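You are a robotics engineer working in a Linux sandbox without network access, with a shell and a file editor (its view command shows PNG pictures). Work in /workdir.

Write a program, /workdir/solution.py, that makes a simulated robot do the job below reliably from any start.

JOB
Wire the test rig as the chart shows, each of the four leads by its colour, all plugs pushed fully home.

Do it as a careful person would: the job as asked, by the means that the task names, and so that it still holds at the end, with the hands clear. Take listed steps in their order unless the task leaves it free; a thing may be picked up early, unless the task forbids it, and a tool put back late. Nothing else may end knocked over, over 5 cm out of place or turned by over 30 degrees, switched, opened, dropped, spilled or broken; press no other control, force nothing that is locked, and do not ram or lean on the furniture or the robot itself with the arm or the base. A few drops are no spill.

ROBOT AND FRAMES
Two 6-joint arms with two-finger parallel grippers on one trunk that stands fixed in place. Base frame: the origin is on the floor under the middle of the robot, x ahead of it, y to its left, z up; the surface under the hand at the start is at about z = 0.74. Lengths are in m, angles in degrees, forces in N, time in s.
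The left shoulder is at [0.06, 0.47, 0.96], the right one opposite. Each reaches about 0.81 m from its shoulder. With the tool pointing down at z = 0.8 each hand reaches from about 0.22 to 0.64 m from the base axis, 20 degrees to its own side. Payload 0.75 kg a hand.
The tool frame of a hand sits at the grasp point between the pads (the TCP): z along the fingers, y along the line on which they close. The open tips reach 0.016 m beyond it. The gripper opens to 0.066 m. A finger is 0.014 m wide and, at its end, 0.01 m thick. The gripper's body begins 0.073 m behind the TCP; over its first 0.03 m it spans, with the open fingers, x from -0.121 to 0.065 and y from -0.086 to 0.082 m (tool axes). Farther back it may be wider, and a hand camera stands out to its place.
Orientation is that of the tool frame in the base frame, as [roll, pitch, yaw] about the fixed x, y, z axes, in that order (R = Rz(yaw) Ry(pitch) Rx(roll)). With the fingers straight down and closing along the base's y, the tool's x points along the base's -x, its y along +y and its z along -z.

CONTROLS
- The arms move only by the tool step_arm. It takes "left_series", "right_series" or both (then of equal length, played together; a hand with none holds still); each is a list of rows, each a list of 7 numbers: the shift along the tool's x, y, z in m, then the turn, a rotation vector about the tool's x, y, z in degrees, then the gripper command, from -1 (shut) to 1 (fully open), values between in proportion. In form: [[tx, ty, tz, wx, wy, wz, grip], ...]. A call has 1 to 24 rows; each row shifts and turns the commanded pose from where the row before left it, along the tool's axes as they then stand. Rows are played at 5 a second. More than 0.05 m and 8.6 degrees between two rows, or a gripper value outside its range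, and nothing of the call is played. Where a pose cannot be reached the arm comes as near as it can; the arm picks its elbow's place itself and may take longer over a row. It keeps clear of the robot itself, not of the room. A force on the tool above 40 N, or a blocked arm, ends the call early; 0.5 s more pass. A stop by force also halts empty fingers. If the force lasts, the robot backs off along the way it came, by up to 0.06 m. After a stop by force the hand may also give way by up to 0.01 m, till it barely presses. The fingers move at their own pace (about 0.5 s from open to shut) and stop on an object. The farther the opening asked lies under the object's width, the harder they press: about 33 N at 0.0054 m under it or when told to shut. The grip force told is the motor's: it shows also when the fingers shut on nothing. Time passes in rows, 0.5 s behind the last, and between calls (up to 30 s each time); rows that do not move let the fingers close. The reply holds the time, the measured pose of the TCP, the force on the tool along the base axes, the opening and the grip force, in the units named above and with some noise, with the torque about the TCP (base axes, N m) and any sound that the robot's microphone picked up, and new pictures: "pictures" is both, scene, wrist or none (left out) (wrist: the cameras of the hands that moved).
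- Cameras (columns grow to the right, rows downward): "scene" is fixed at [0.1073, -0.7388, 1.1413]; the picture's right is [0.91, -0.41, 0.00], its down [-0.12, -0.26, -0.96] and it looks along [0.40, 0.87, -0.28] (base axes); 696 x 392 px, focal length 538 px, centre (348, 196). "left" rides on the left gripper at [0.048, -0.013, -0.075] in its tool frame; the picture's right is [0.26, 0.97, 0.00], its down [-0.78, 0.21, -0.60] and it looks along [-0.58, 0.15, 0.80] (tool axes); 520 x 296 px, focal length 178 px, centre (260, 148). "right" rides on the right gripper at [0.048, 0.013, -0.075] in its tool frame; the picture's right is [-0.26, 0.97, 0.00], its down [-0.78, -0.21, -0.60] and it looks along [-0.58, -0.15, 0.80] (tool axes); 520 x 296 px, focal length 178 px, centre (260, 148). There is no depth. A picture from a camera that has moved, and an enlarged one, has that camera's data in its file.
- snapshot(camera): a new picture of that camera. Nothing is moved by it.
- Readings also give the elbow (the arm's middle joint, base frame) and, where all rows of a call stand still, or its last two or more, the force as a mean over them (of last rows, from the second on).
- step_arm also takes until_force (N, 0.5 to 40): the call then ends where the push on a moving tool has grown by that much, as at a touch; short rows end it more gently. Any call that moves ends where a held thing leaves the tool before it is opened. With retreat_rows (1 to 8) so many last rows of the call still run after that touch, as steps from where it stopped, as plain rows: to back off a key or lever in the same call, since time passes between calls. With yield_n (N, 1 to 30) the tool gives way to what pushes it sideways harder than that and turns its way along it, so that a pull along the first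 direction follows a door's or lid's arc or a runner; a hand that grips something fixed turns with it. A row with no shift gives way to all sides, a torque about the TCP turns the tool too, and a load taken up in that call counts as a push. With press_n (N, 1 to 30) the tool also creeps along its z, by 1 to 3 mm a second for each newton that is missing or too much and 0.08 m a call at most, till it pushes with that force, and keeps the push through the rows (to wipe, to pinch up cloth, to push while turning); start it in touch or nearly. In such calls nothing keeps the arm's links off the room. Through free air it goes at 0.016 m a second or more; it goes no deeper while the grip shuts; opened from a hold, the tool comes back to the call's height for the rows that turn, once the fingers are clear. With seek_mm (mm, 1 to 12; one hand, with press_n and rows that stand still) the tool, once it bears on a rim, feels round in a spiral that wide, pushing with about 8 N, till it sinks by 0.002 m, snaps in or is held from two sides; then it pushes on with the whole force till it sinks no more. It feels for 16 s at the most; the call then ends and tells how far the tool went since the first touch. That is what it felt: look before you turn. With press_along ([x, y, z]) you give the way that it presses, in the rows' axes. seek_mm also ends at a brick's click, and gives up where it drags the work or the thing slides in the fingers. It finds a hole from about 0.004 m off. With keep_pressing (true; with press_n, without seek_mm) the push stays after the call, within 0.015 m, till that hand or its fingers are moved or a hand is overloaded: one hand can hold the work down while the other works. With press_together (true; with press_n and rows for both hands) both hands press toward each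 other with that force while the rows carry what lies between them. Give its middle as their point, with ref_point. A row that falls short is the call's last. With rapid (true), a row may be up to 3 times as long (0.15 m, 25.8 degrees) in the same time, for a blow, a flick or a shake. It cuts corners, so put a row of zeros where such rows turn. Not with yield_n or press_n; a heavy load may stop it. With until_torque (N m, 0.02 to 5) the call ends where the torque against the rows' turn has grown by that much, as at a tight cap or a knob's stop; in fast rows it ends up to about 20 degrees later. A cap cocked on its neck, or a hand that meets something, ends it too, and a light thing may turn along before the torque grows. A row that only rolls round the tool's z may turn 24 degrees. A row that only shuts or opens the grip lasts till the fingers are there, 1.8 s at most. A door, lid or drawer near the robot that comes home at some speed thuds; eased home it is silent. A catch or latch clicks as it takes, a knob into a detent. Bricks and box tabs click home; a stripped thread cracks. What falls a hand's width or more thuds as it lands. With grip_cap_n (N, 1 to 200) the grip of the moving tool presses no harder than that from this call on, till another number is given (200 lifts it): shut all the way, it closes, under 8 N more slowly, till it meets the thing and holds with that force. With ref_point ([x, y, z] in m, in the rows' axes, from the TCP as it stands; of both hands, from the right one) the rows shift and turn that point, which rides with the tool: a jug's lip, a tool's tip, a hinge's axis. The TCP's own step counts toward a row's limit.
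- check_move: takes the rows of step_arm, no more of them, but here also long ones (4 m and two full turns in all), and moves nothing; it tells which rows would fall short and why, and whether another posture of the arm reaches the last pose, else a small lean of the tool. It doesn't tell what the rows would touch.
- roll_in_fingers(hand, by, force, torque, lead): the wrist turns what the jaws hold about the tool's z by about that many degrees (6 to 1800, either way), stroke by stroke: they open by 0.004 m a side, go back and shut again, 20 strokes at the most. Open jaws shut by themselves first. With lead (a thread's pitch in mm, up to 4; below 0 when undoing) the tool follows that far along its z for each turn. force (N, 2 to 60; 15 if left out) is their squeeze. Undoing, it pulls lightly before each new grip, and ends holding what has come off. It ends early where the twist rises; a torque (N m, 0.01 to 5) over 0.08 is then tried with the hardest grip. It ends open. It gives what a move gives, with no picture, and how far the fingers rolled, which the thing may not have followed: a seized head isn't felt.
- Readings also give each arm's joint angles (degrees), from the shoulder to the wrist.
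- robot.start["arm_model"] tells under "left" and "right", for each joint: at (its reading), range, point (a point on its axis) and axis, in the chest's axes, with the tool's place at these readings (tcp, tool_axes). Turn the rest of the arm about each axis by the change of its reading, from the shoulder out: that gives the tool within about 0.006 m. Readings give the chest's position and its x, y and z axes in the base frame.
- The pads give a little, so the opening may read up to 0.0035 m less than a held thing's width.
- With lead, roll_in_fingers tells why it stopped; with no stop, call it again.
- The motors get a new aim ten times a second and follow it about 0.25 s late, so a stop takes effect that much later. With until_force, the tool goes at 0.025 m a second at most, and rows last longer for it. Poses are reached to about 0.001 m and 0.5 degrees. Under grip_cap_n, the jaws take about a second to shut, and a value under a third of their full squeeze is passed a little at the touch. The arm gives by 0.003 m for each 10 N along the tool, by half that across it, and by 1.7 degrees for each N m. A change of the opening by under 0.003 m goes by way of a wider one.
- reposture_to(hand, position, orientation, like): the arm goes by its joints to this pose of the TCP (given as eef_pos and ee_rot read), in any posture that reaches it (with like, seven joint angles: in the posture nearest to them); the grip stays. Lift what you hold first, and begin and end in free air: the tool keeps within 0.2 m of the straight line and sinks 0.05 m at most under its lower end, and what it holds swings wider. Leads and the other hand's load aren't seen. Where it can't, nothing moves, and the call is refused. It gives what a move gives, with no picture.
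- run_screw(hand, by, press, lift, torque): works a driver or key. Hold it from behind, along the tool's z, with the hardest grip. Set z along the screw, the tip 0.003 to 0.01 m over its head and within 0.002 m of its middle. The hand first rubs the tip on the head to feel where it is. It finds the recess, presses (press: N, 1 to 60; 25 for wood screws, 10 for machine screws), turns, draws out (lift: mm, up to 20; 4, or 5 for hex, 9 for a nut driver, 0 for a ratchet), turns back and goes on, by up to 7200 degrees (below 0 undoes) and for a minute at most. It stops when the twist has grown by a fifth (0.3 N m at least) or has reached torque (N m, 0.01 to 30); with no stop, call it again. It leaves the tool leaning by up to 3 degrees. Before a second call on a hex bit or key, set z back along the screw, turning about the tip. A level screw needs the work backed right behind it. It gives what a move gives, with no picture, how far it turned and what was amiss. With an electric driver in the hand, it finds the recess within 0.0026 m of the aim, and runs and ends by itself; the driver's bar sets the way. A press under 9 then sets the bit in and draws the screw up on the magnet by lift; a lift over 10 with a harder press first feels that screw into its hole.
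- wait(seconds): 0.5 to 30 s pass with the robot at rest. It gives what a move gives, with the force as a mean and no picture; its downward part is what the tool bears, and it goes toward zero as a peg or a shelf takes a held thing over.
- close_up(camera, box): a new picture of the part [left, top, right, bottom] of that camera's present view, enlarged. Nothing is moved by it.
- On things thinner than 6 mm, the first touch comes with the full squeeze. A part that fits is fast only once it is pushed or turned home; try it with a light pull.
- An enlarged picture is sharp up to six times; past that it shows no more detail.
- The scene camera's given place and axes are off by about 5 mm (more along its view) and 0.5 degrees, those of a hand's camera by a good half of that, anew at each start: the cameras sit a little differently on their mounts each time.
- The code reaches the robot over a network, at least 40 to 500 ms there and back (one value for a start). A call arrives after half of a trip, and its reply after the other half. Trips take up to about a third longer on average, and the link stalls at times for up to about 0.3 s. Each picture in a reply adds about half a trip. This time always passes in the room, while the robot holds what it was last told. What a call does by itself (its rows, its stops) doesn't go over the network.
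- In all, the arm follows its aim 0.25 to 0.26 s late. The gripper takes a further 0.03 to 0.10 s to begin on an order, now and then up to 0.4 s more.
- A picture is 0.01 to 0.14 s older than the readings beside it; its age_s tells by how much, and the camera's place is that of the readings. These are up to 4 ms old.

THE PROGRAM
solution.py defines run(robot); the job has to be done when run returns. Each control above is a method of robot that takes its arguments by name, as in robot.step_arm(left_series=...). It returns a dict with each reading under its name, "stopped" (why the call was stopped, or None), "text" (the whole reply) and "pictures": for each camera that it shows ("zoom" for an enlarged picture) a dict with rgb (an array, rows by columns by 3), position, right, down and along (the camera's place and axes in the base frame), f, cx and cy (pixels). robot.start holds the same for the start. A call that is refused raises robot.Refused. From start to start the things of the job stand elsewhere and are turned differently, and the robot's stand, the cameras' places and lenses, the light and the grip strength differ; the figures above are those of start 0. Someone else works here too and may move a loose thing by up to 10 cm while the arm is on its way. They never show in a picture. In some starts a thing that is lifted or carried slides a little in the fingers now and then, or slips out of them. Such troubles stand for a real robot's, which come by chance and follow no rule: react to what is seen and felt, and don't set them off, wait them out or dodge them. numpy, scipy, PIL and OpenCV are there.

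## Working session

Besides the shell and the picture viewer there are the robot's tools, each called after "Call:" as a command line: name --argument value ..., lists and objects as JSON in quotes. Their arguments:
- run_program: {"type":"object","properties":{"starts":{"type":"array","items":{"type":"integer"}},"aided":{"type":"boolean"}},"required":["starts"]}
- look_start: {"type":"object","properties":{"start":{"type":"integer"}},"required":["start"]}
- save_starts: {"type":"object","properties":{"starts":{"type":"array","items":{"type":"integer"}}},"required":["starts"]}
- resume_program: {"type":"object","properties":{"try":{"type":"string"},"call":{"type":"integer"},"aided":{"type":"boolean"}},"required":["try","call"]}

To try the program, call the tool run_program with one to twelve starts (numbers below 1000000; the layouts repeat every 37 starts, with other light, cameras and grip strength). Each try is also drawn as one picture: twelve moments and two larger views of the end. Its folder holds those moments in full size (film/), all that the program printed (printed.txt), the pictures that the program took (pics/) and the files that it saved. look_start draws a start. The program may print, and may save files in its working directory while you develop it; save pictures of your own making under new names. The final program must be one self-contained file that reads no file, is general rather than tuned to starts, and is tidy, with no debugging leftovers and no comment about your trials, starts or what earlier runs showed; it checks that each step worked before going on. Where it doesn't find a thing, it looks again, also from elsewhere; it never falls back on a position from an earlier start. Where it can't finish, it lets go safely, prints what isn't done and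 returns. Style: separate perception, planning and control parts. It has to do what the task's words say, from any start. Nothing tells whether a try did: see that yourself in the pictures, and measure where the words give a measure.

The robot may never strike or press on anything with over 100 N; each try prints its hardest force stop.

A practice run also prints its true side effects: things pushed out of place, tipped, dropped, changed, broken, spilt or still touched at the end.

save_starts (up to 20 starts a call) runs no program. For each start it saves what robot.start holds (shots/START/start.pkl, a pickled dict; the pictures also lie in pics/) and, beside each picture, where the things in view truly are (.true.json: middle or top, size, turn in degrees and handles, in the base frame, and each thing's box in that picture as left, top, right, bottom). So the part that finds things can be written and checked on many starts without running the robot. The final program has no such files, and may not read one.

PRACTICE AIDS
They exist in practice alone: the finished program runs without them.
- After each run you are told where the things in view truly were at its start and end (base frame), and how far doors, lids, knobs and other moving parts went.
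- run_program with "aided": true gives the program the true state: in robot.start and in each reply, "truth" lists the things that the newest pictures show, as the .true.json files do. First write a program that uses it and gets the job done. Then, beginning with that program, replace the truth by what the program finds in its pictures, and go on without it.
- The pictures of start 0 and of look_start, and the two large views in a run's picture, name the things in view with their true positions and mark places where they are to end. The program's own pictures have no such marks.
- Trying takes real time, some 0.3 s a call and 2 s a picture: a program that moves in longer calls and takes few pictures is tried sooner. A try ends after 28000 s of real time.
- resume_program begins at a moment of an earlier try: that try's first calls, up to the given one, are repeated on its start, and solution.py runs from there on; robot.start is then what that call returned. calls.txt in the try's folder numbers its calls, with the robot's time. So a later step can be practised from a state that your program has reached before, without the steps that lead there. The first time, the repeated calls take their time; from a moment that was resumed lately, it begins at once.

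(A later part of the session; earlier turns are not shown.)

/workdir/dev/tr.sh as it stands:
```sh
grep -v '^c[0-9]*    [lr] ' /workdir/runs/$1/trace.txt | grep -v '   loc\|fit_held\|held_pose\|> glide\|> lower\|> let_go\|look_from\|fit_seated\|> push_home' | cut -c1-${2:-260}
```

View /workdir/view/g.png

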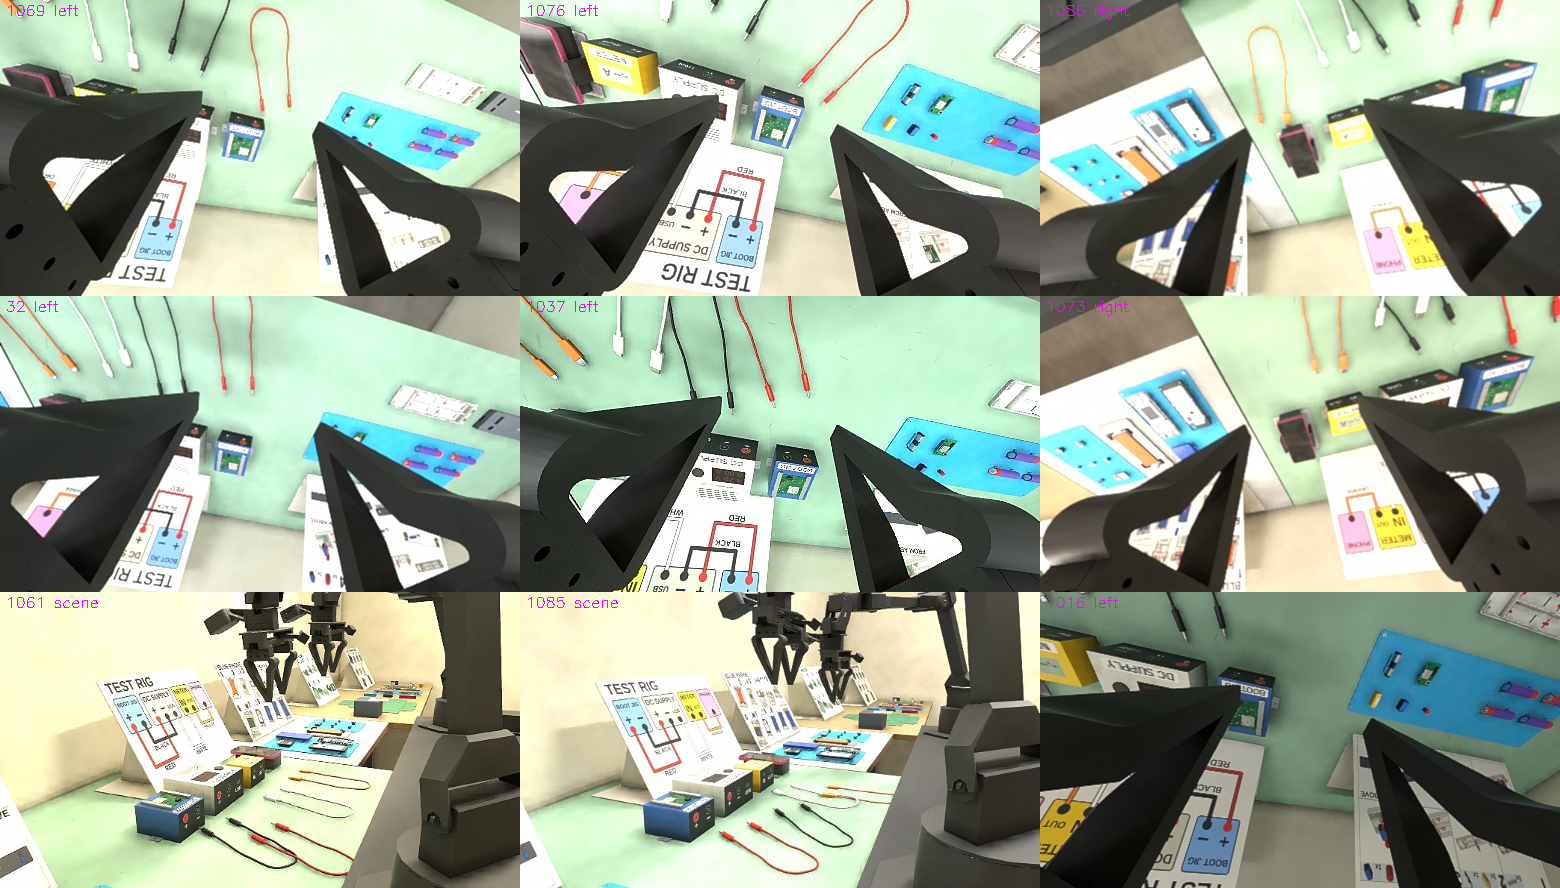

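Call:
run_program --starts '[1069,1076,1086,1073,1061,1085,1016,1037,251,252,253,254]'

```text
start 1069: the program ran to its end; ended at 452 s after 419 calls; force stops 0; side effects: none; picture: runs/043_start1069/film.png
truly, at the start (base frame, m): red test lead middle [0.359, 0.268, 0.743]; red banana plug middle [0.446, 0.341, 0.745], turned -66.0 degrees; red banana plug middle [0.472, 0.283, 0.745], turned -66.0 degrees; black test lead middle [0.303, 0.138, 0.743]; black banana plug middle [0.418, 0.143, 0.745], turned -104.0 degrees; black banana plug middle [0.402, 0.081, 0.745], turned -104.0 degrees; white test lead middle [0.34, -0.027, 0.742]; white wide plug middle [0.445, 0.008, 0.744], turned -89.0 degrees; white narrow plug middle [0.446, -0.056, 0.743], turned -89.0 degrees; orange test lead middle [0.303, -0.215, 0.742]; orange wide plug middle [0.369, -0.126, 0.744], turned -53.0 degrees; orange narrow plug middle [0.407, -0.177, 0.743], turned -53.0 degrees; black contact bar middle [0.435, 0.49, 0.751], turned -90.0 degrees; small mid-frame middle [0.421, -0.386, 0.754], turned -90.0 degrees; wiring chart middle [0.763, -0.041, 0.873], turned -93.0 degrees
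truly, at the end (base frame, m): red test lead middle [0.389, 0.214, 0.762]; red banana plug middle [0.494, 0.275, 0.78], turned -90.0 degrees; red banana plug middle [0.494, 0.154, 0.78], turned -90.0 degrees; black test lead middle [0.389, 0.174, 0.761]; black banana plug middle [0.494, 0.235, 0.78], turned -90.0 degrees; black banana plug middle [0.494, 0.114, 0.78], turned -90.0 degrees; white test lead middle [0.389, 0.028, 0.762]; white wide plug middle [0.492, 0.07, 0.78], turned -90.0 degrees; white narrow plug middle [0.492, -0.016, 0.78], turned -90.0 degrees; orange test lead middle [0.39, -0.111, 0.762]; orange wide plug middle [0.493, -0.055, 0.78], turned -90.0 degrees; orange narrow plug middle [0.492, -0.165, 0.78], turned -90.0 degrees; small mid-frame middle [0.421, -0.386, 0.754], turned -90.0 degrees; pocketed screen frame middle [0.421, -0.478, 0.754], turned -90.0 degrees; yellow-banded battery middle [0.567, -0.386, 0.753], turned -90.0 degrees; blue back cover middle [0.571, -0.478, 0.755], turned -90.0 degrees
All eight plugs are home.

start 1076: the program ran to its end; ended at 451 s after 402 calls; force stops 0; side effects: none; picture: runs/043_start1076/film.png
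truly, at the start (base frame, m): red test lead middle [0.377, 0.41, 0.743]; red banana plug middle [0.49, 0.397, 0.745], turned -113.0 degrees; red banana plug middle [0.465, 0.338, 0.745], turned -113.0 degrees; black test lead middle [0.302, 0.231, 0.743]; black banana plug middle [0.416, 0.22, 0.745], turned -112.0 degrees; black banana plug middle [0.392, 0.161, 0.745], turned -112.0 degrees; white test lead middle [0.317, 0.076, 0.742]; white wide plug middle [0.428, 0.081, 0.744], turned -104.0 degrees; white narrow plug middle [0.412, 0.019, 0.743], turned -104.0 degrees; orange test lead middle [0.322, -0.077, 0.742]; orange wide plug middle [0.432, -0.062, 0.744], turned -99.0 degrees; orange narrow plug middle [0.422, -0.125, 0.743], turned -99.0 degrees; black contact bar middle [0.435, 0.54, 0.751], turned -90.0 degrees; yellow torch module middle [0.5, 0.54, 0.751], turned -90.0 degrees; small mid-frame middle [0.421, -0.336, 0.754], turned -90.0 degrees; wiring chart middle [0.768, 0.145, 0.873], turned -89.0 degrees
truly, at the end (base frame, m): red test lead middle [0.389, 0.264, 0.762]; red banana plug middle [0.494, 0.325, 0.78], turned -90.0 degrees; red banana plug middle [0.494, 0.204, 0.78], turned -90.0 degrees; black test lead middle [0.389, 0.224, 0.761]; black banana plug middle [0.494, 0.285, 0.78], turned -90.0 degrees; black banana plug middle [0.494, 0.164, 0.78], turned -90.0 degrees; white test lead middle [0.389, 0.075, 0.761]; white wide plug middle [0.492, 0.12, 0.78], turned -90.0 degrees; white narrow plug middle [0.492, 0.034, 0.78], turned -90.0 degrees; orange test lead middle [0.39, -0.059, 0.762]; orange wide plug middle [0.493, -0.005, 0.78], turned -90.0 degrees; orange narrow plug middle [0.492, -0.115, 0.78], turned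 -90.0 degrees; pocketed screen frame middle [0.421, -0.428, 0.754], turned -90.0 degrees; small mid-frame middle [0.421, -0.336, 0.754], turned -90.0 degrees; black contact bar middle [0.435, 0.54, 0.751], turned -90.0 degrees; yellow torch module middle [0.5, 0.54, 0.751], turned -90.0 degrees
All eight plugs are home.

start 1086: the program ran to its end; ended at 877 s after 895 calls; force stops 0; side effects: none; picture: runs/043_start1086/film.png
truly, at the start (base frame, m): red test lead middle [0.246, 0.189, 0.743]; red banana plug middle [0.359, 0.203, 0.745], turned -99.0 degrees; red banana plug middle [0.349, 0.14, 0.745], turned -99.0 degrees; black test lead middle [0.234, -0.008, 0.743]; black banana plug middle [0.319, 0.068, 0.745], turned -64.0 degrees; black banana plug middle [0.347, 0.01, 0.745], turned -64.0 degrees; white test lead middle [0.226, -0.093, 0.742]; white wide plug middle [0.325, -0.042, 0.744], turned -80.0 degrees; white narrow plug middle [0.336, -0.105, 0.743], turned -80.0 degrees; orange test lead middle [0.321, -0.218, 0.742]; orange wide plug middle [0.432, -0.218, 0.744], turned -107.0 degrees; orange narrow plug middle [0.413, -0.279, 0.743], turned -107.0 degrees; small mid-frame middle [0.371, -0.436, 0.754], turned -90.0 degrees
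truly, at the end (base frame, m): red test lead middle [0.339, 0.164, 0.761]; red banana plug middle [0.444, 0.225, 0.78], turned -90.0 degrees; red banana plug middle [0.445, 0.104, 0.78], turned -90.0 degrees; black test lead middle [0.339, 0.125, 0.762]; black banana plug middle [0.444, 0.185, 0.78], turned -90.0 degrees; black banana plug middle [0.445, 0.064, 0.78], turned -90.0 degrees; white test lead middle [0.339, -0.021, 0.761]; white wide plug middle [0.442, 0.02, 0.78], turned -90.0 degrees; white narrow plug middle [0.442, -0.066, 0.78], turned -90.0 degrees; orange test lead middle [0.34, -0.161, 0.762]; orange wide plug middle [0.443, -0.106, 0.78], turned -90.0 degrees; orange narrow plug middle [0.442, -0.215, 0.78], turned -90.0 degrees; small mid-frame middle [0.371, -0.436, 0.754], turned -90.0 degrees; black contact bar middle [0.385, 0.44, 0.751], turned -90.0 degrees; pocketed screen frame middle [0.371, -0.528, 0.754], turned -90.0 degrees; green charger board middle [0.385, 0.51, 0.755], turned -90.0 degrees
METER IN: the rig does not show
METER OUT: the rig does not show
METER OUT: the rig does not show
PHONE PORT: the plug does not go in
METER IN: the rig does not show
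METER IN: the rig does not show
All eight plugs are home.

start 1073: the program ran to its end; ended at 516 s after 410 calls; force stops 0; side effects: none; picture: runs/043_start1073/film.png
truly, at the start (base frame, m): red test lead middle [0.322, 0.224, 0.743]; red banana plug middle [0.403, 0.304, 0.745], turned -62.0 degrees; red banana plug middle [0.433, 0.247, 0.745], turned -62.0 degrees; black test lead middle [0.28, 0.035, 0.743]; black banana plug middle [0.355, 0.121, 0.745], turned -58.0 degrees; black banana plug middle [0.391, 0.067, 0.745], turned -57.0 degrees; white test lead middle [0.229, 0.05, 0.775]; white wide plug middle [0.325, 0.071, 0.744], turned -97.0 degrees; white narrow plug middle [0.323, 0.0, 0.744], turned -101.0 degrees; orange test lead middle [0.269, -0.094, 0.742]; orange wide plug middle [0.381, -0.074, 0.744], turned -91.0 degrees; orange narrow plug middle [0.369, -0.13, 0.743], turned -90.0 degrees; small mid-frame middle [0.371, -0.436, 0.754], turned -90.0 degrees; black contact bar middle [0.385, 0.44, 0.751], turned -90.0 degrees; yellow torch module middle [0.45, 0.44, 0.751], turned -90.0 degrees
truly, at the end (base frame, m): red test lead middle [0.338, 0.164, 0.762]; red banana plug middle [0.444, 0.225, 0.78], turned -90.0 degrees; red banana plug middle [0.444, 0.104, 0.78], turned -90.0 degrees; black test lead middle [0.339, 0.124, 0.761]; black banana plug middle [0.444, 0.185, 0.78], turned -90.0 degrees; black banana plug middle [0.444, 0.064, 0.78], turned -90.0 degrees; white test lead middle [0.339, -0.024, 0.762]; white wide plug middle [0.443, 0.02, 0.78], turned -90.0 degrees; white narrow plug middle [0.442, -0.066, 0.78], turned -90.0 degrees; orange test lead middle [0.34, -0.161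, 0.762]; orange wide plug middle [0.443, -0.106, 0.78], turned -90.0 degrees; orange narrow plug middle [0.442, -0.215, 0.78], turned -90.0 degrees; small mid-frame middle [0.371, -0.436, 0.754], turned -90.0 degrees; pocketed screen frame middle [0.371, -0.528, 0.754], turned -90.0 degrees; yellow-banded battery middle [0.517, -0.436, 0.753], turned -90.0 degrees; blue back cover middle [0.521, -0.528, 0.755], turned -90.0 degrees
METER IN: the right arm was stopped: stopped in row 11 (right hand): the held thing left the tool; the commanded pose is now the measured one
All eight plugs are home.

start 1061: the program ran to its end; ended at 632 s after 508 calls; force stops 0; side effects: none; picture: runs/043_start1061/film.png
truly, at the start (base frame, m): red test lead middle [0.268, 0.237, 0.744]; red banana plug middle [0.382, 0.23, 0.745], turned -112.0 degrees; red banana plug middle [0.36, 0.169, 0.745], turned -109.0 degrees; black test lead middle [0.365, 0.256, 0.743]; black banana plug middle [0.481, 0.246, 0.745], turned -111.0 degrees; black banana plug middle [0.454, 0.187, 0.745], turned -111.0 degrees; white test lead middle [0.32, 0.037, 0.742]; white wide plug middle [0.431, 0.048, 0.744], turned -101.0 degrees; white narrow plug middle [0.418, -0.015, 0.743], turned -101.0 degrees; orange test lead middle [0.318, -0.126, 0.742]; orange wide plug middle [0.426, -0.1, 0.744], turned -93.0 degrees; orange narrow plug middle [0.422, -0.163, 0.743], turned -93.0 degrees; black contact bar middle [0.435, 0.49, 0.751], turned -90.0 degrees; small mid-frame middle [0.421, -0.386, 0.754], turned -90.0 degrees
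truly, at the end (base frame, m): red test lead middle [0.391, 0.202, 0.761]; red banana plug middle [0.494, 0.275, 0.78], turned -90.0 degrees; red banana plug middle [0.494, 0.154, 0.78], turned -90.0 degrees; black test lead middle [0.39, 0.183, 0.763]; black banana plug middle [0.495, 0.235, 0.78], turned -90.0 degrees; black banana plug middle [0.494, 0.114, 0.78], turned -90.0 degrees; white test lead middle [0.389, 0.026, 0.762]; white wide plug middle [0.493, 0.07, 0.78], turned -90.0 degrees; white narrow plug middle [0.492, -0.016, 0.78], turned -90.0 degrees; orange test lead middle [0.39, -0.109, 0.762]; orange wide plug middle [0.493, -0.056, 0.78], turned -90.0 degrees; orange narrow plug middle [0.492, -0.165, 0.78], turned -90.0 degrees; small mid-frame middle [0.421, -0.386, 0.754], turned -90.0 degrees; pocketed screen frame middle [0.421, -0.478, 0.754], turned -90.0 degrees; yellow-banded battery middle [0.567, -0.386, 0.753], turned -90.0 degrees; blue back cover middle [0.571, -0.478, 0.755], turned -90.0 degrees
BOOT JIG -: the plug is not where it was seen
BOOT JIG -: the plug is not where it was seen
All eight plugs are home.

start 1085: the program ran to its end; ended at 472 s after 417 calls; force stops 0; side effects: none; picture: runs/043_start1085/film.png
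truly, at the start (base frame, m): red test lead middle [0.343, 0.274, 0.743]; red banana plug middle [0.455, 0.254, 0.745], turned -116.0 degrees; red banana plug middle [0.427, 0.197, 0.745], turned -116.0 degrees; black test lead middle [0.307, 0.156, 0.743]; black banana plug middle [0.413, 0.112, 0.745], turned -129.0 degrees; black banana plug middle [0.372, 0.062, 0.745], turned -129.0 degrees; white test lead middle [0.346, -0.008, 0.743]; white wide plug middle [0.46, -0.003, 0.744], turned -112.0 degrees; white narrow plug middle [0.436, -0.062, 0.743], turned -112.0 degrees; orange test lead middle [0.243, -0.071, 0.742]; orange wide plug middle [0.348, -0.032, 0.744], turned -87.0 degrees; orange narrow plug middle [0.351, -0.096, 0.743], turned -87.0 degrees; small mid-frame middle [0.421, -0.386, 0.754], turned -90.0 degrees; black contact bar middle [0.435, 0.49, 0.751], turned -90.0 degrees; yellow torch module middle [0.5, 0.49, 0.751], turned -90.0 degrees; wiring chart middle [0.758, -0.024, 0.873], turned -90.0 degrees
truly, at the end (base frame, m): red test lead middle [0.389, 0.215, 0.761]; red banana plug middle [0.494, 0.275, 0.78], turned -90.0 degrees; red banana plug middle [0.494, 0.154, 0.78], turned -90.0 degrees; black test lead middle [0.389, 0.176, 0.762]; black banana plug middle [0.494, 0.235, 0.78], turned -90.0 degrees; black banana plug middle [0.494, 0.114, 0.78], turned -90.0 degrees; white test lead middle [0.396, -0.002, 0.763]; white wide plug middle [0.492, 0.07, 0.78], turned -90.0 degrees; white narrow plug middle [0.492, -0.016, 0.779], turned -90.0 degrees; orange test lead middle [0.39, -0.104, 0.761]; orange wide plug middle [0.493, -0.055, 0.78], turned -90.0 degrees; orange narrow plug middle [0.492, -0.165, 0.779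], turned -90.0 degrees; small mid-frame middle [0.421, -0.386, 0.754], turned -90.0 degrees; pocketed screen frame middle [0.421, -0.478, 0.754], turned -90.0 degrees; yellow-banded battery middle [0.567, -0.386, 0.753], turned -90.0 degrees; blue back cover middle [0.571, -0.478, 0.755], turned -90.0 degrees
All eight plugs are home.

start 1016: the program ran to its end; ended at 483 s after 426 calls; force stops 0; side effects: none; picture: runs/043_start1016/film.png
truly, at the start (base frame, m): red test lead middle [0.248, 0.142, 0.743]; red banana plug middle [0.359, 0.171, 0.745], turned -91.0 degrees; red banana plug middle [0.357, 0.107, 0.745], turned -91.0 degrees; black test lead middle [0.351, 0.121, 0.743]; black banana plug middle [0.437, 0.203, 0.745], turned -73.0 degrees; black banana plug middle [0.456, 0.142, 0.745], turned -73.0 degrees; white test lead middle [0.344, -0.064, 0.742]; white wide plug middle [0.429, 0.008, 0.744], turned -66.0 degrees; white narrow plug middle [0.454, -0.05, 0.743], turned -66.0 degrees; orange test lead middle [0.369, -0.219, 0.742]; orange wide plug middle [0.461, -0.157, 0.744], turned -73.0 degrees; orange narrow plug middle [0.48, -0.218, 0.743], turned -73.0 degrees; black contact bar middle [0.435, 0.49, 0.751], turned -90.0 degrees; yellow torch module middle [0.5, 0.49, 0.751], turned -90.0 degrees; green charger board middle [0.435, 0.56, 0.755], turned -90.0 degrees; blue charge display middle [0.5, 0.55, 0.75], turned -90.0 degrees
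truly, at the end (base frame, m): red test lead middle [0.389, 0.216, 0.761]; red banana plug middle [0.494, 0.275, 0.78], turned -90.0 degrees; red banana plug middle [0.494, 0.154, 0.78], turned -90.0 degrees; black test lead middle [0.392, 0.16, 0.761]; black banana plug middle [0.494, 0.235, 0.78], turned -90.0 degrees; black banana plug middle [0.494, 0.114, 0.78], turned -90.0 degrees; white test lead middle [0.389, 0.027, 0.761]; white wide plug middle [0.492, 0.07, 0.779], turned -90.0 degrees; white narrow plug middle [0.492, -0.016, 0.78], turned -90.0 degrees; orange test lead middle [0.39, -0.109, 0.762]; orange wide plug middle [0.493, -0.056, 0.78], turned -90.0 degrees; orange narrow plug middle [0.492, -0.165, 0.78], turned -90.0 degrees; small mid-frame middle [0.421, -0.386, 0.754], turned -90.0 degrees; pocketed screen frame middle [0.421, -0.478, 0.754], turned -90.0 degrees; yellow-banded battery middle [0.567, -0.386, 0.753], turned -90.0 degrees; blue back cover middle [0.571, -0.478, 0.755], turned -90.0 degrees
All eight plugs are home.

start 1037: the program ran to its end; ended at 654 s after 485 calls; force stops 1, the hardest at 40 N; side effects: none; picture: runs/043_start1037/film.png
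truly, at the start (base frame, m): red test lead middle [0.291, 0.057, 0.743]; red banana plug middle [0.371, 0.138, 0.745], turned -61.0 degrees; red banana plug middle [0.402, 0.082, 0.745], turned -61.0 degrees; black test lead middle [0.327, -0.039, 0.744]; black banana plug middle [0.429, 0.014, 0.745], turned -79.0 degrees; black banana plug middle [0.44, -0.049, 0.745], turned -79.0 degrees; white test lead middle [0.275, -0.101, 0.743]; white wide plug middle [0.383, -0.103, 0.745], turned -107.0 degrees; white narrow plug middle [0.371, -0.156, 0.743], turned -104.0 degrees; orange test lead middle [0.327, -0.314, 0.742]; orange wide plug middle [0.397, -0.228, 0.744], turned -56.0 degrees; orange narrow plug middle [0.432, -0.281, 0.743], turned -56.0 degrees; small mid-frame middle [0.421, -0.486, 0.754], turned -90.0 degrees; black contact bar middle [0.435, 0.39, 0.751], turned -90.0 degrees; yellow-banded battery middle [0.567, -0.486, 0.753], turned -90.0 degrees; green charger board middle [0.435, 0.46, 0.755], turned -90.0 degrees
truly, at the end (base frame, m): red test lead middle [0.389, 0.114, 0.761]; red banana plug middle [0.494, 0.175, 0.78], turned -90.0 degrees; red banana plug middle [0.494, 0.054, 0.78], turned -90.0 degrees; black test lead middle [0.389, 0.07, 0.762]; black banana plug middle [0.494, 0.135, 0.78], turned -90.0 degrees; black banana plug middle [0.494, 0.014, 0.78], turned -89.0 degrees; white test lead middle [0.39, -0.078, 0.761]; white wide plug middle [0.493, -0.03, 0.78], turned -90.0 degrees; white narrow plug middle [0.492, -0.116, 0.78], turned -90.0 degrees; orange test lead middle [0.39, -0.211, 0.762]; orange wide plug middle [0.493, -0.156, 0.78], turned -90.0 degrees; orange narrow plug middle [0.492, -0.265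, 0.78], turned -90.0 degrees; small mid-frame middle [0.421, -0.486, 0.754], turned -90.0 degrees; pocketed screen frame middle [0.421, -0.578, 0.754], turned -90.0 degrees; yellow-banded battery middle [0.567, -0.486, 0.753], turned -90.0 degrees; blue back cover middle [0.571, -0.578, 0.755], turned -90.0 degrees
BOOT JIG +: the left arm was stopped: stopped in row 14 (left hand): the held thing left the tool; the commanded pose is now the measured one
DC SUPPLY USB: the plug is not in the fingers
All eight plugs are home.

start 251: the program ran to its end; ended at 434 s after 387 calls; force stops 1, the hardest at 40 N; side effects: none; picture: runs/043_start251/film.png
truly, at the start (base frame, m): red test lead middle [0.388, 0.398, 0.743]; red banana plug middle [0.499, 0.371, 0.745], turned -120.0 degrees; red banana plug middle [0.467, 0.316, 0.745], turned -120.0 degrees; black test lead middle [0.351, 0.162, 0.743]; black banana plug middle [0.46, 0.196, 0.745], turned -89.0 degrees; black banana plug middle [0.461, 0.132, 0.745], turned -89.0 degrees; white test lead middle [0.356, 0.068, 0.742]; white wide plug middle [0.463, 0.097, 0.744], turned -91.0 degrees; white narrow plug middle [0.461, 0.033, 0.743], turned -91.0 degrees; orange test lead middle [0.393, -0.107, 0.742]; orange wide plug middle [0.48, -0.038, 0.744], turned -68.0 degrees; orange narrow plug middle [0.504, -0.097, 0.743], turned -68.0 degrees; small mid-frame middle [0.471, -0.336, 0.754], turned -90.0 degrees; black contact bar middle [0.485, 0.54, 0.751], turned -90.0 degrees
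truly, at the end (base frame, m): red test lead middle [0.439, 0.263, 0.762]; red banana plug middle [0.544, 0.325, 0.78], turned -90.0 degrees; red banana plug middle [0.544, 0.204, 0.78], turned -90.0 degrees; black test lead middle [0.439, 0.225, 0.761]; black banana plug middle [0.544, 0.285, 0.78], turned -90.0 degrees; black banana plug middle [0.544, 0.164, 0.78], turned -90.0 degrees; white test lead middle [0.439, 0.075, 0.761]; white wide plug middle [0.543, 0.12, 0.78], turned -90.0 degrees; white narrow plug middle [0.542, 0.034, 0.78], turned -90.0 degrees; orange test lead middle [0.44, -0.061, 0.762]; orange wide plug middle [0.543, -0.006, 0.78], turned -90.0 degrees; orange narrow plug middle [0.542, -0.115, 0.78], turned -90.0 degrees; pocketed screen frame middle [0.471, -0.428, 0.754], turned -90.0 degrees; small mid-frame middle [0.471, -0.336, 0.754], turned -90.0 degrees; blue back cover middle [0.621, -0.428, 0.755], turned -90.0 degrees; yellow-banded battery middle [0.617, -0.336, 0.753], turned -90.0 degrees
All eight plugs are home.

start 252: the program ran to its end; ended at 514 s after 388 calls; force stops 1, the hardest at 40 N; side effects: none; picture: runs/043_start252/film.png
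truly, at the start (base frame, m): red test lead middle [0.286, 0.337, 0.743]; red banana plug middle [0.399, 0.348, 0.745], turned -101.0 degrees; red banana plug middle [0.387, 0.285, 0.745], turned -101.0 degrees; black test lead middle [0.348, 0.299, 0.743]; black banana plug middle [0.461, 0.283, 0.745], turned -114.0 degrees; black banana plug middle [0.434, 0.224, 0.745], turned -114.0 degrees; white test lead middle [0.227, 0.171, 0.742]; white wide plug middle [0.33, 0.21, 0.744], turned -86.0 degrees; white narrow plug middle [0.334, 0.147, 0.743], turned -86.0 degrees; orange test lead middle [0.337, -0.105, 0.742]; orange wide plug middle [0.429, -0.043, 0.744], turned -73.0 degrees; orange narrow plug middle [0.447, -0.104, 0.743], turned -73.0 degrees; small mid-frame middle [0.421, -0.286, 0.754], turned -90.0 degrees
truly, at the end (base frame, m): red test lead middle [0.389, 0.318, 0.761]; red banana plug middle [0.494, 0.375, 0.78], turned -90.0 degrees; red banana plug middle [0.494, 0.254, 0.78], turned -91.0 degrees; black test lead middle [0.389, 0.273, 0.762]; black banana plug middle [0.494, 0.335, 0.78], turned -90.0 degrees; black banana plug middle [0.494, 0.214, 0.78], turned -90.0 degrees; white test lead middle [0.389, 0.125, 0.761]; white wide plug middle [0.493, 0.17, 0.78], turned -90.0 degrees; white narrow plug middle [0.492, 0.084, 0.78], turned -90.0 degrees; orange test lead middle [0.39, -0.009, 0.762]; orange wide plug middle [0.493, 0.044, 0.78], turned -90.0 degrees; orange narrow plug middle [0.492, -0.065, 0.78], turned -90.0 degrees; pocketed screen frame middle [0.421, -0.378, 0.754], turned -90.0 degrees; small mid-frame middle [0.421, -0.286, 0.754], turned -90.0 degrees; black contact bar middle [0.435, 0.59, 0.751],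 turned -90.0 degrees; yellow torch module middle [0.5, 0.59, 0.751], turned -90.0 degrees
All eight plugs are home.

start 253: the program ran to its end; ended at 576 s after 468 calls; force stops 0; side effects: none; picture: runs/043_start253/film.png
truly, at the start (base frame, m): red test lead middle [0.319, 0.227, 0.743]; red banana plug middle [0.429, 0.196, 0.745], turned -122.0 degrees; red banana plug middle [0.396, 0.142, 0.745], turned -122.0 degrees; black test lead middle [0.272, -0.059, 0.743]; black banana plug middle [0.337, 0.035, 0.745], turned -51.0 degrees; black banana plug middle [0.377, -0.015, 0.745], turned -51.0 degrees; white test lead middle [0.302, -0.148, 0.742]; white wide plug middle [0.38, -0.07, 0.744], turned -62.0 degrees; white narrow plug middle [0.41, -0.126, 0.743], turned -62.0 degrees; orange test lead middle [0.211, -0.244, 0.742]; orange wide plug middle [0.314, -0.201, 0.744], turned -84.0 degrees; orange narrow plug middle [0.32, -0.265, 0.743], turned -84.0 degrees; black contact bar middle [0.385, 0.39, 0.751], turned -90.0 degrees; small mid-frame middle [0.371, -0.486, 0.754], turned -90.0 degrees; yellow torch module middle [0.45, 0.39, 0.751], turned -90.0 degrees; yellow-banded battery middle [0.517, -0.486, 0.753], turned -90.0 degrees
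truly, at the end (base frame, m): red test lead middle [0.339, 0.116, 0.762]; red banana plug middle [0.444, 0.175, 0.78], turned -90.0 degrees; red banana plug middle [0.444, 0.054, 0.78], turned -90.0 degrees; black test lead middle [0.339, 0.072, 0.761]; black banana plug middle [0.444, 0.135, 0.78], turned -90.0 degrees; black banana plug middle [0.444, 0.014, 0.78], turned -90.0 degrees; white test lead middle [0.339, -0.074, 0.761]; white wide plug middle [0.443, -0.029, 0.78], turned -90.0 degrees; white narrow plug middle [0.442, -0.116, 0.78], turned -90.0 degrees; orange test lead middle [0.34, -0.21, 0.762]; orange wide plug middle [0.443, -0.156, 0.78], turned -90.0 degrees; orange narrow plug middle [0.442, -0.265, 0.78], turned -90.0 degrees; small mid-frame middle [0.371, -0.486, 0.754], turned -90.0 degrees; yellow torch module middle [0.45, 0.39, 0.751], turned -90.0 degrees; pocketed screen frame middle [0.371, -0.578, 0.754], turned -90.0 degrees; yellow-banded battery middle [0.517, -0.486, 0.753], turned -90.0 degrees
All eight plugs are home.

start 254: the program ran to its end; ended at 499 s after 410 calls; force stops 0; side effects: none; picture: runs/043_start254/film.png
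truly, at the start (base frame, m): red test lead middle [0.322, 0.31, 0.743]; red banana plug middle [0.42, 0.367, 0.745], turned -76.0 degrees; red banana plug middle [0.436, 0.305, 0.745], turned -76.0 degrees; black test lead middle [0.367, 0.167, 0.743]; black banana plug middle [0.464, 0.217, 0.745], turned -78.0 degrees; black banana plug middle [0.486, 0.161, 0.745], turned -82.0 degrees; white test lead middle [0.347, 0.037, 0.742]; white wide plug middle [0.428, 0.093, 0.744], turned -77.0 degrees; white narrow plug middle [0.465, 0.048, 0.743], turned -76.0 degrees; orange test lead middle [0.394, -0.116, 0.742]; orange wide plug middle [0.47, -0.035, 0.744], turned -60.0 degrees; orange narrow plug middle [0.502, -0.091, 0.743], turned -60.0 degrees; small mid-frame middle [0.471, -0.286, 0.754], turned -90.0 degrees; pocketed screen frame middle [0.471, -0.378, 0.754], turned -90.0 degrees; yellow-banded battery middle [0.617, -0.286, 0.753], turned -90.0 degrees
truly, at the end (base frame, m): red test lead middle [0.439, 0.314, 0.761]; red banana plug middle [0.544, 0.375, 0.78], turned -90.0 degrees; red banana plug middle [0.544, 0.254, 0.78], turned -90.0 degrees; black test lead middle [0.439, 0.276, 0.762]; black banana plug middle [0.544, 0.335, 0.78], turned -90.0 degrees; black banana plug middle [0.544, 0.214, 0.78], turned -90.0 degrees; white test lead middle [0.439, 0.129, 0.761]; white wide plug middle [0.543, 0.17, 0.78], turned -90.0 degrees; white narrow plug middle [0.542, 0.084, 0.78], turned -90.0 degrees; orange test lead middle [0.44, -0.011, 0.762]; orange wide plug middle [0.542, 0.044, 0.78], turned -90.0 degrees; orange narrow plug middle [0.542, -0.065, 0.78], turned -90.0 degrees; pocketed screen frame middle [0.471, -0.378,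 0.754], turned -90.0 degrees; small mid-frame middle [0.471, -0.286, 0.754], turned -90.0 degrees; yellow torch module middle [0.55, 0.59, 0.751], turned -90.0 degrees; blue back cover middle [0.621, -0.378, 0.755], turned -90.0 degrees
All eight plugs are home.
```

```bash
cd /workdir; sh dev/tr.sh 043_start1086 130 | grep -n "!!\|insert" | head -40; grep "loc" runs/043_start1086/trace.txt | awk '{print $1,$3,$4,$5}' | tr '\n' ';' | cut -c1-4500
```

```text
13:c29 > insert left DC SUPPLY +
24:c70 > insert left BOOT JIG +
35:c109 > insert left BOOT JIG -
46:c153 > insert left DC SUPPLY -
57:c195 > insert left DC SUPPLY USB
68:c244 > insert right METER IN
69:c248 !! insert the rig does not show
80:c279 > insert right METER OUT
81:c283 !! insert the rig does not show
92:c316 > insert right METER OUT
93:c320 !! insert the rig does not show
104:c351 > insert right PHONE PORT
123:c485 !! insert the plug does not go in
134:c521 > insert right METER IN
135:c525 !! insert the rig does not show
146:c557 > insert right PHONE PORT
163:c642 > insert right METER OUT
188:c803 > insert right METER IN
189:c807 !! insert the rig does not show
200:c848 > insert right METER IN
c3 0.78 196 f178;c4 1.00 268 f357;c7 0.79 365 f178;c8 1.00 490 f357;c12 0.69 189 f178;c13 0.78 183 f357;c17 0.99 90 f178;c31 0.99 168 f178;c37 0.99 168 f178;c52 0.73 224 f178;c53 0.94 291 f357;c56 0.89 177 f178;c72 0.88 172 f178;c78 0.86 131 f178;c92 0.71 218 f178;c93 0.85 264 f357;c96 0.82 216 f178;c111 0.98 156 f178;c118 0.98 135 f178;c135 0.78 369 f178;c136 0.93 463 f357;c139 0.89 275 f178;c155 0.98 212 f178;c162 0.93 198 f178;c176 0.75 376 f178;c177 0.87 464 f357;c180 0.90 164 f178;c197 0.85 253 f178;c204 0.82 295 f178;c223 0.66 187 f178;c224 0.79 227 f357;c227 0.56 107 f178;c228 0.53 92 f357;c246 0.41 135 f178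;c247 0.26 50 f357;c247 0.41 145 f178;c248 0.28 56 f357;c261 0.68 185 f178;c262 0.79 224 f357;c265 0.45 73 f178;c266 0.36 52 f357;c266 0.69 119 f178;c267 0.48 72 f357;c281 0.54 148 f178;c282 0.50 78 f357;c282 0.54 149 f178;c283 0.49 77 f357;c297 0.65 133 f178;c298 0.80 131 f357;c301 0.76 186 f178;c302 0.76 142 f357;c318 0.54 136 f178;c319 0.46 66 f357;c319 0.54 136 f178;c320 0.44 64 f357;c332 0.64 178 f178;c333 0.79 225 f357;c336 0.58 51 f178;c337 0.68 60 f357;c353 0.76 133 f178;c354 0.64 110 f357;c360 0.74 116 f178;c361 0.58 87 f357;c376 0.75 134 f178;c377 0.67 114 f357;c385 0.77 115 f178;c386 0.58 81 f357;c398 0.77 136 f178;c399 0.66 113 f357;c406 0.76 116 f178;c407 0.61 90 f357;c419 0.76 136 f178;c420 0.65 113 f357;c427 0.75 120 f178;c428 0.58 87 f357;c443 0.75 134 f178;c444 0.65 112 f357;c451 0.77 121 f178;c452 0.59 88 f357;c465 0.78 139 f178;c466 0.67 114 f357;c472 0.75 123 f178;c473 0.63 95 f357;c497 0.74 97 f178;c498 0.68 60 f357;c501 0.49 150 f178;c502 0.45 120 f357;c502 0.49 150 f178;c503 0.45 118 f357;c505 0.62 205 f178;c506 0.67 179 f357;c523 0.46 149 f178;c524 0.29 56 f357;c524 0.46 149 f178;c525 0.31 60 f357;c540 0.62 237 f178;c541 0.74 295 f357;c544 0.58 123 f178;c545 0.58 116 f357;c559 0.74 126 f178;c560 0.66 114 f357;c565 0.76 123 f178;c566 0.67 102 f357;c581 0.76 131 f178;c582 0.72 120 f357;c589 0.80 126 f178;c603 0.76 130 f178;c604 0.72 121 f357;c611 0.78 124 f178;c612 0.69 102 f357;c625 0.65 167 f178;c626 0.85 228 f357;c629 0.76 161 f178;c630 0.78 147 f357;c644 0.58 138 f178;c645 0.56 73 f357;c652 0.56 134 f178;c653 0.68 68 f357;c667 0.60 148 f178;c668 0.60 79 f357;c675 0.62 146 f178;c676 0.72 73 f357;c691 0.60 148 f178;c692 0.60 81 f357;c699 0.63 148 f178;c700 0.69 72 f357;c713 0.61 148 f178;c714 0.59 77 f357;c722 0.63 151 f178;c723 0.69 71 f357;c734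 0.61 150 f178;c735 0.62 80 f357;c742 0.63 144 f178;c743 0.69 68 f357;c756 0.60 148 f178;c757 0.61 80 f357;c764 0.63 143 f178;c765 0.70 69 f357;c781 0.71 183 f178;c782 0.75 200 f357;c785 0.53 138 f178;c786 0.42 101 f357;c786 0.53 138 f178;c787 0.42 101 f357;c789 0.49 159 f178;c790 0.68 169 f357;c805 0.54 177 f178;c806 0.48 87 f357;c806 0.54 177 f178;c807 0.48 88 f357;c820 0.66 234 f178;c821 0.69 253 f357;c824 0.51 134 f178;c825 0.41 99 f357;c825 0.51 134 f178;c826 0.41 98 f357;c828 0.51 167 f178;c829 0.51 131 f357;c829 0.51 169 f178;c830 0.51 132 f357;c850 0.56 200 f178;c851 0.46 97 f357;c859 0.62 187 f178;c860 0.54 74 f357;c879 0.73 370 f178;c880 0.72 325 f357;c883 0.73 490 f178;c884 0.74 301 f357;c888 0.58 321 f178;c889 0.66 275 f357;c892 0.67 230 f178;c893 0.74 223 f357;
```

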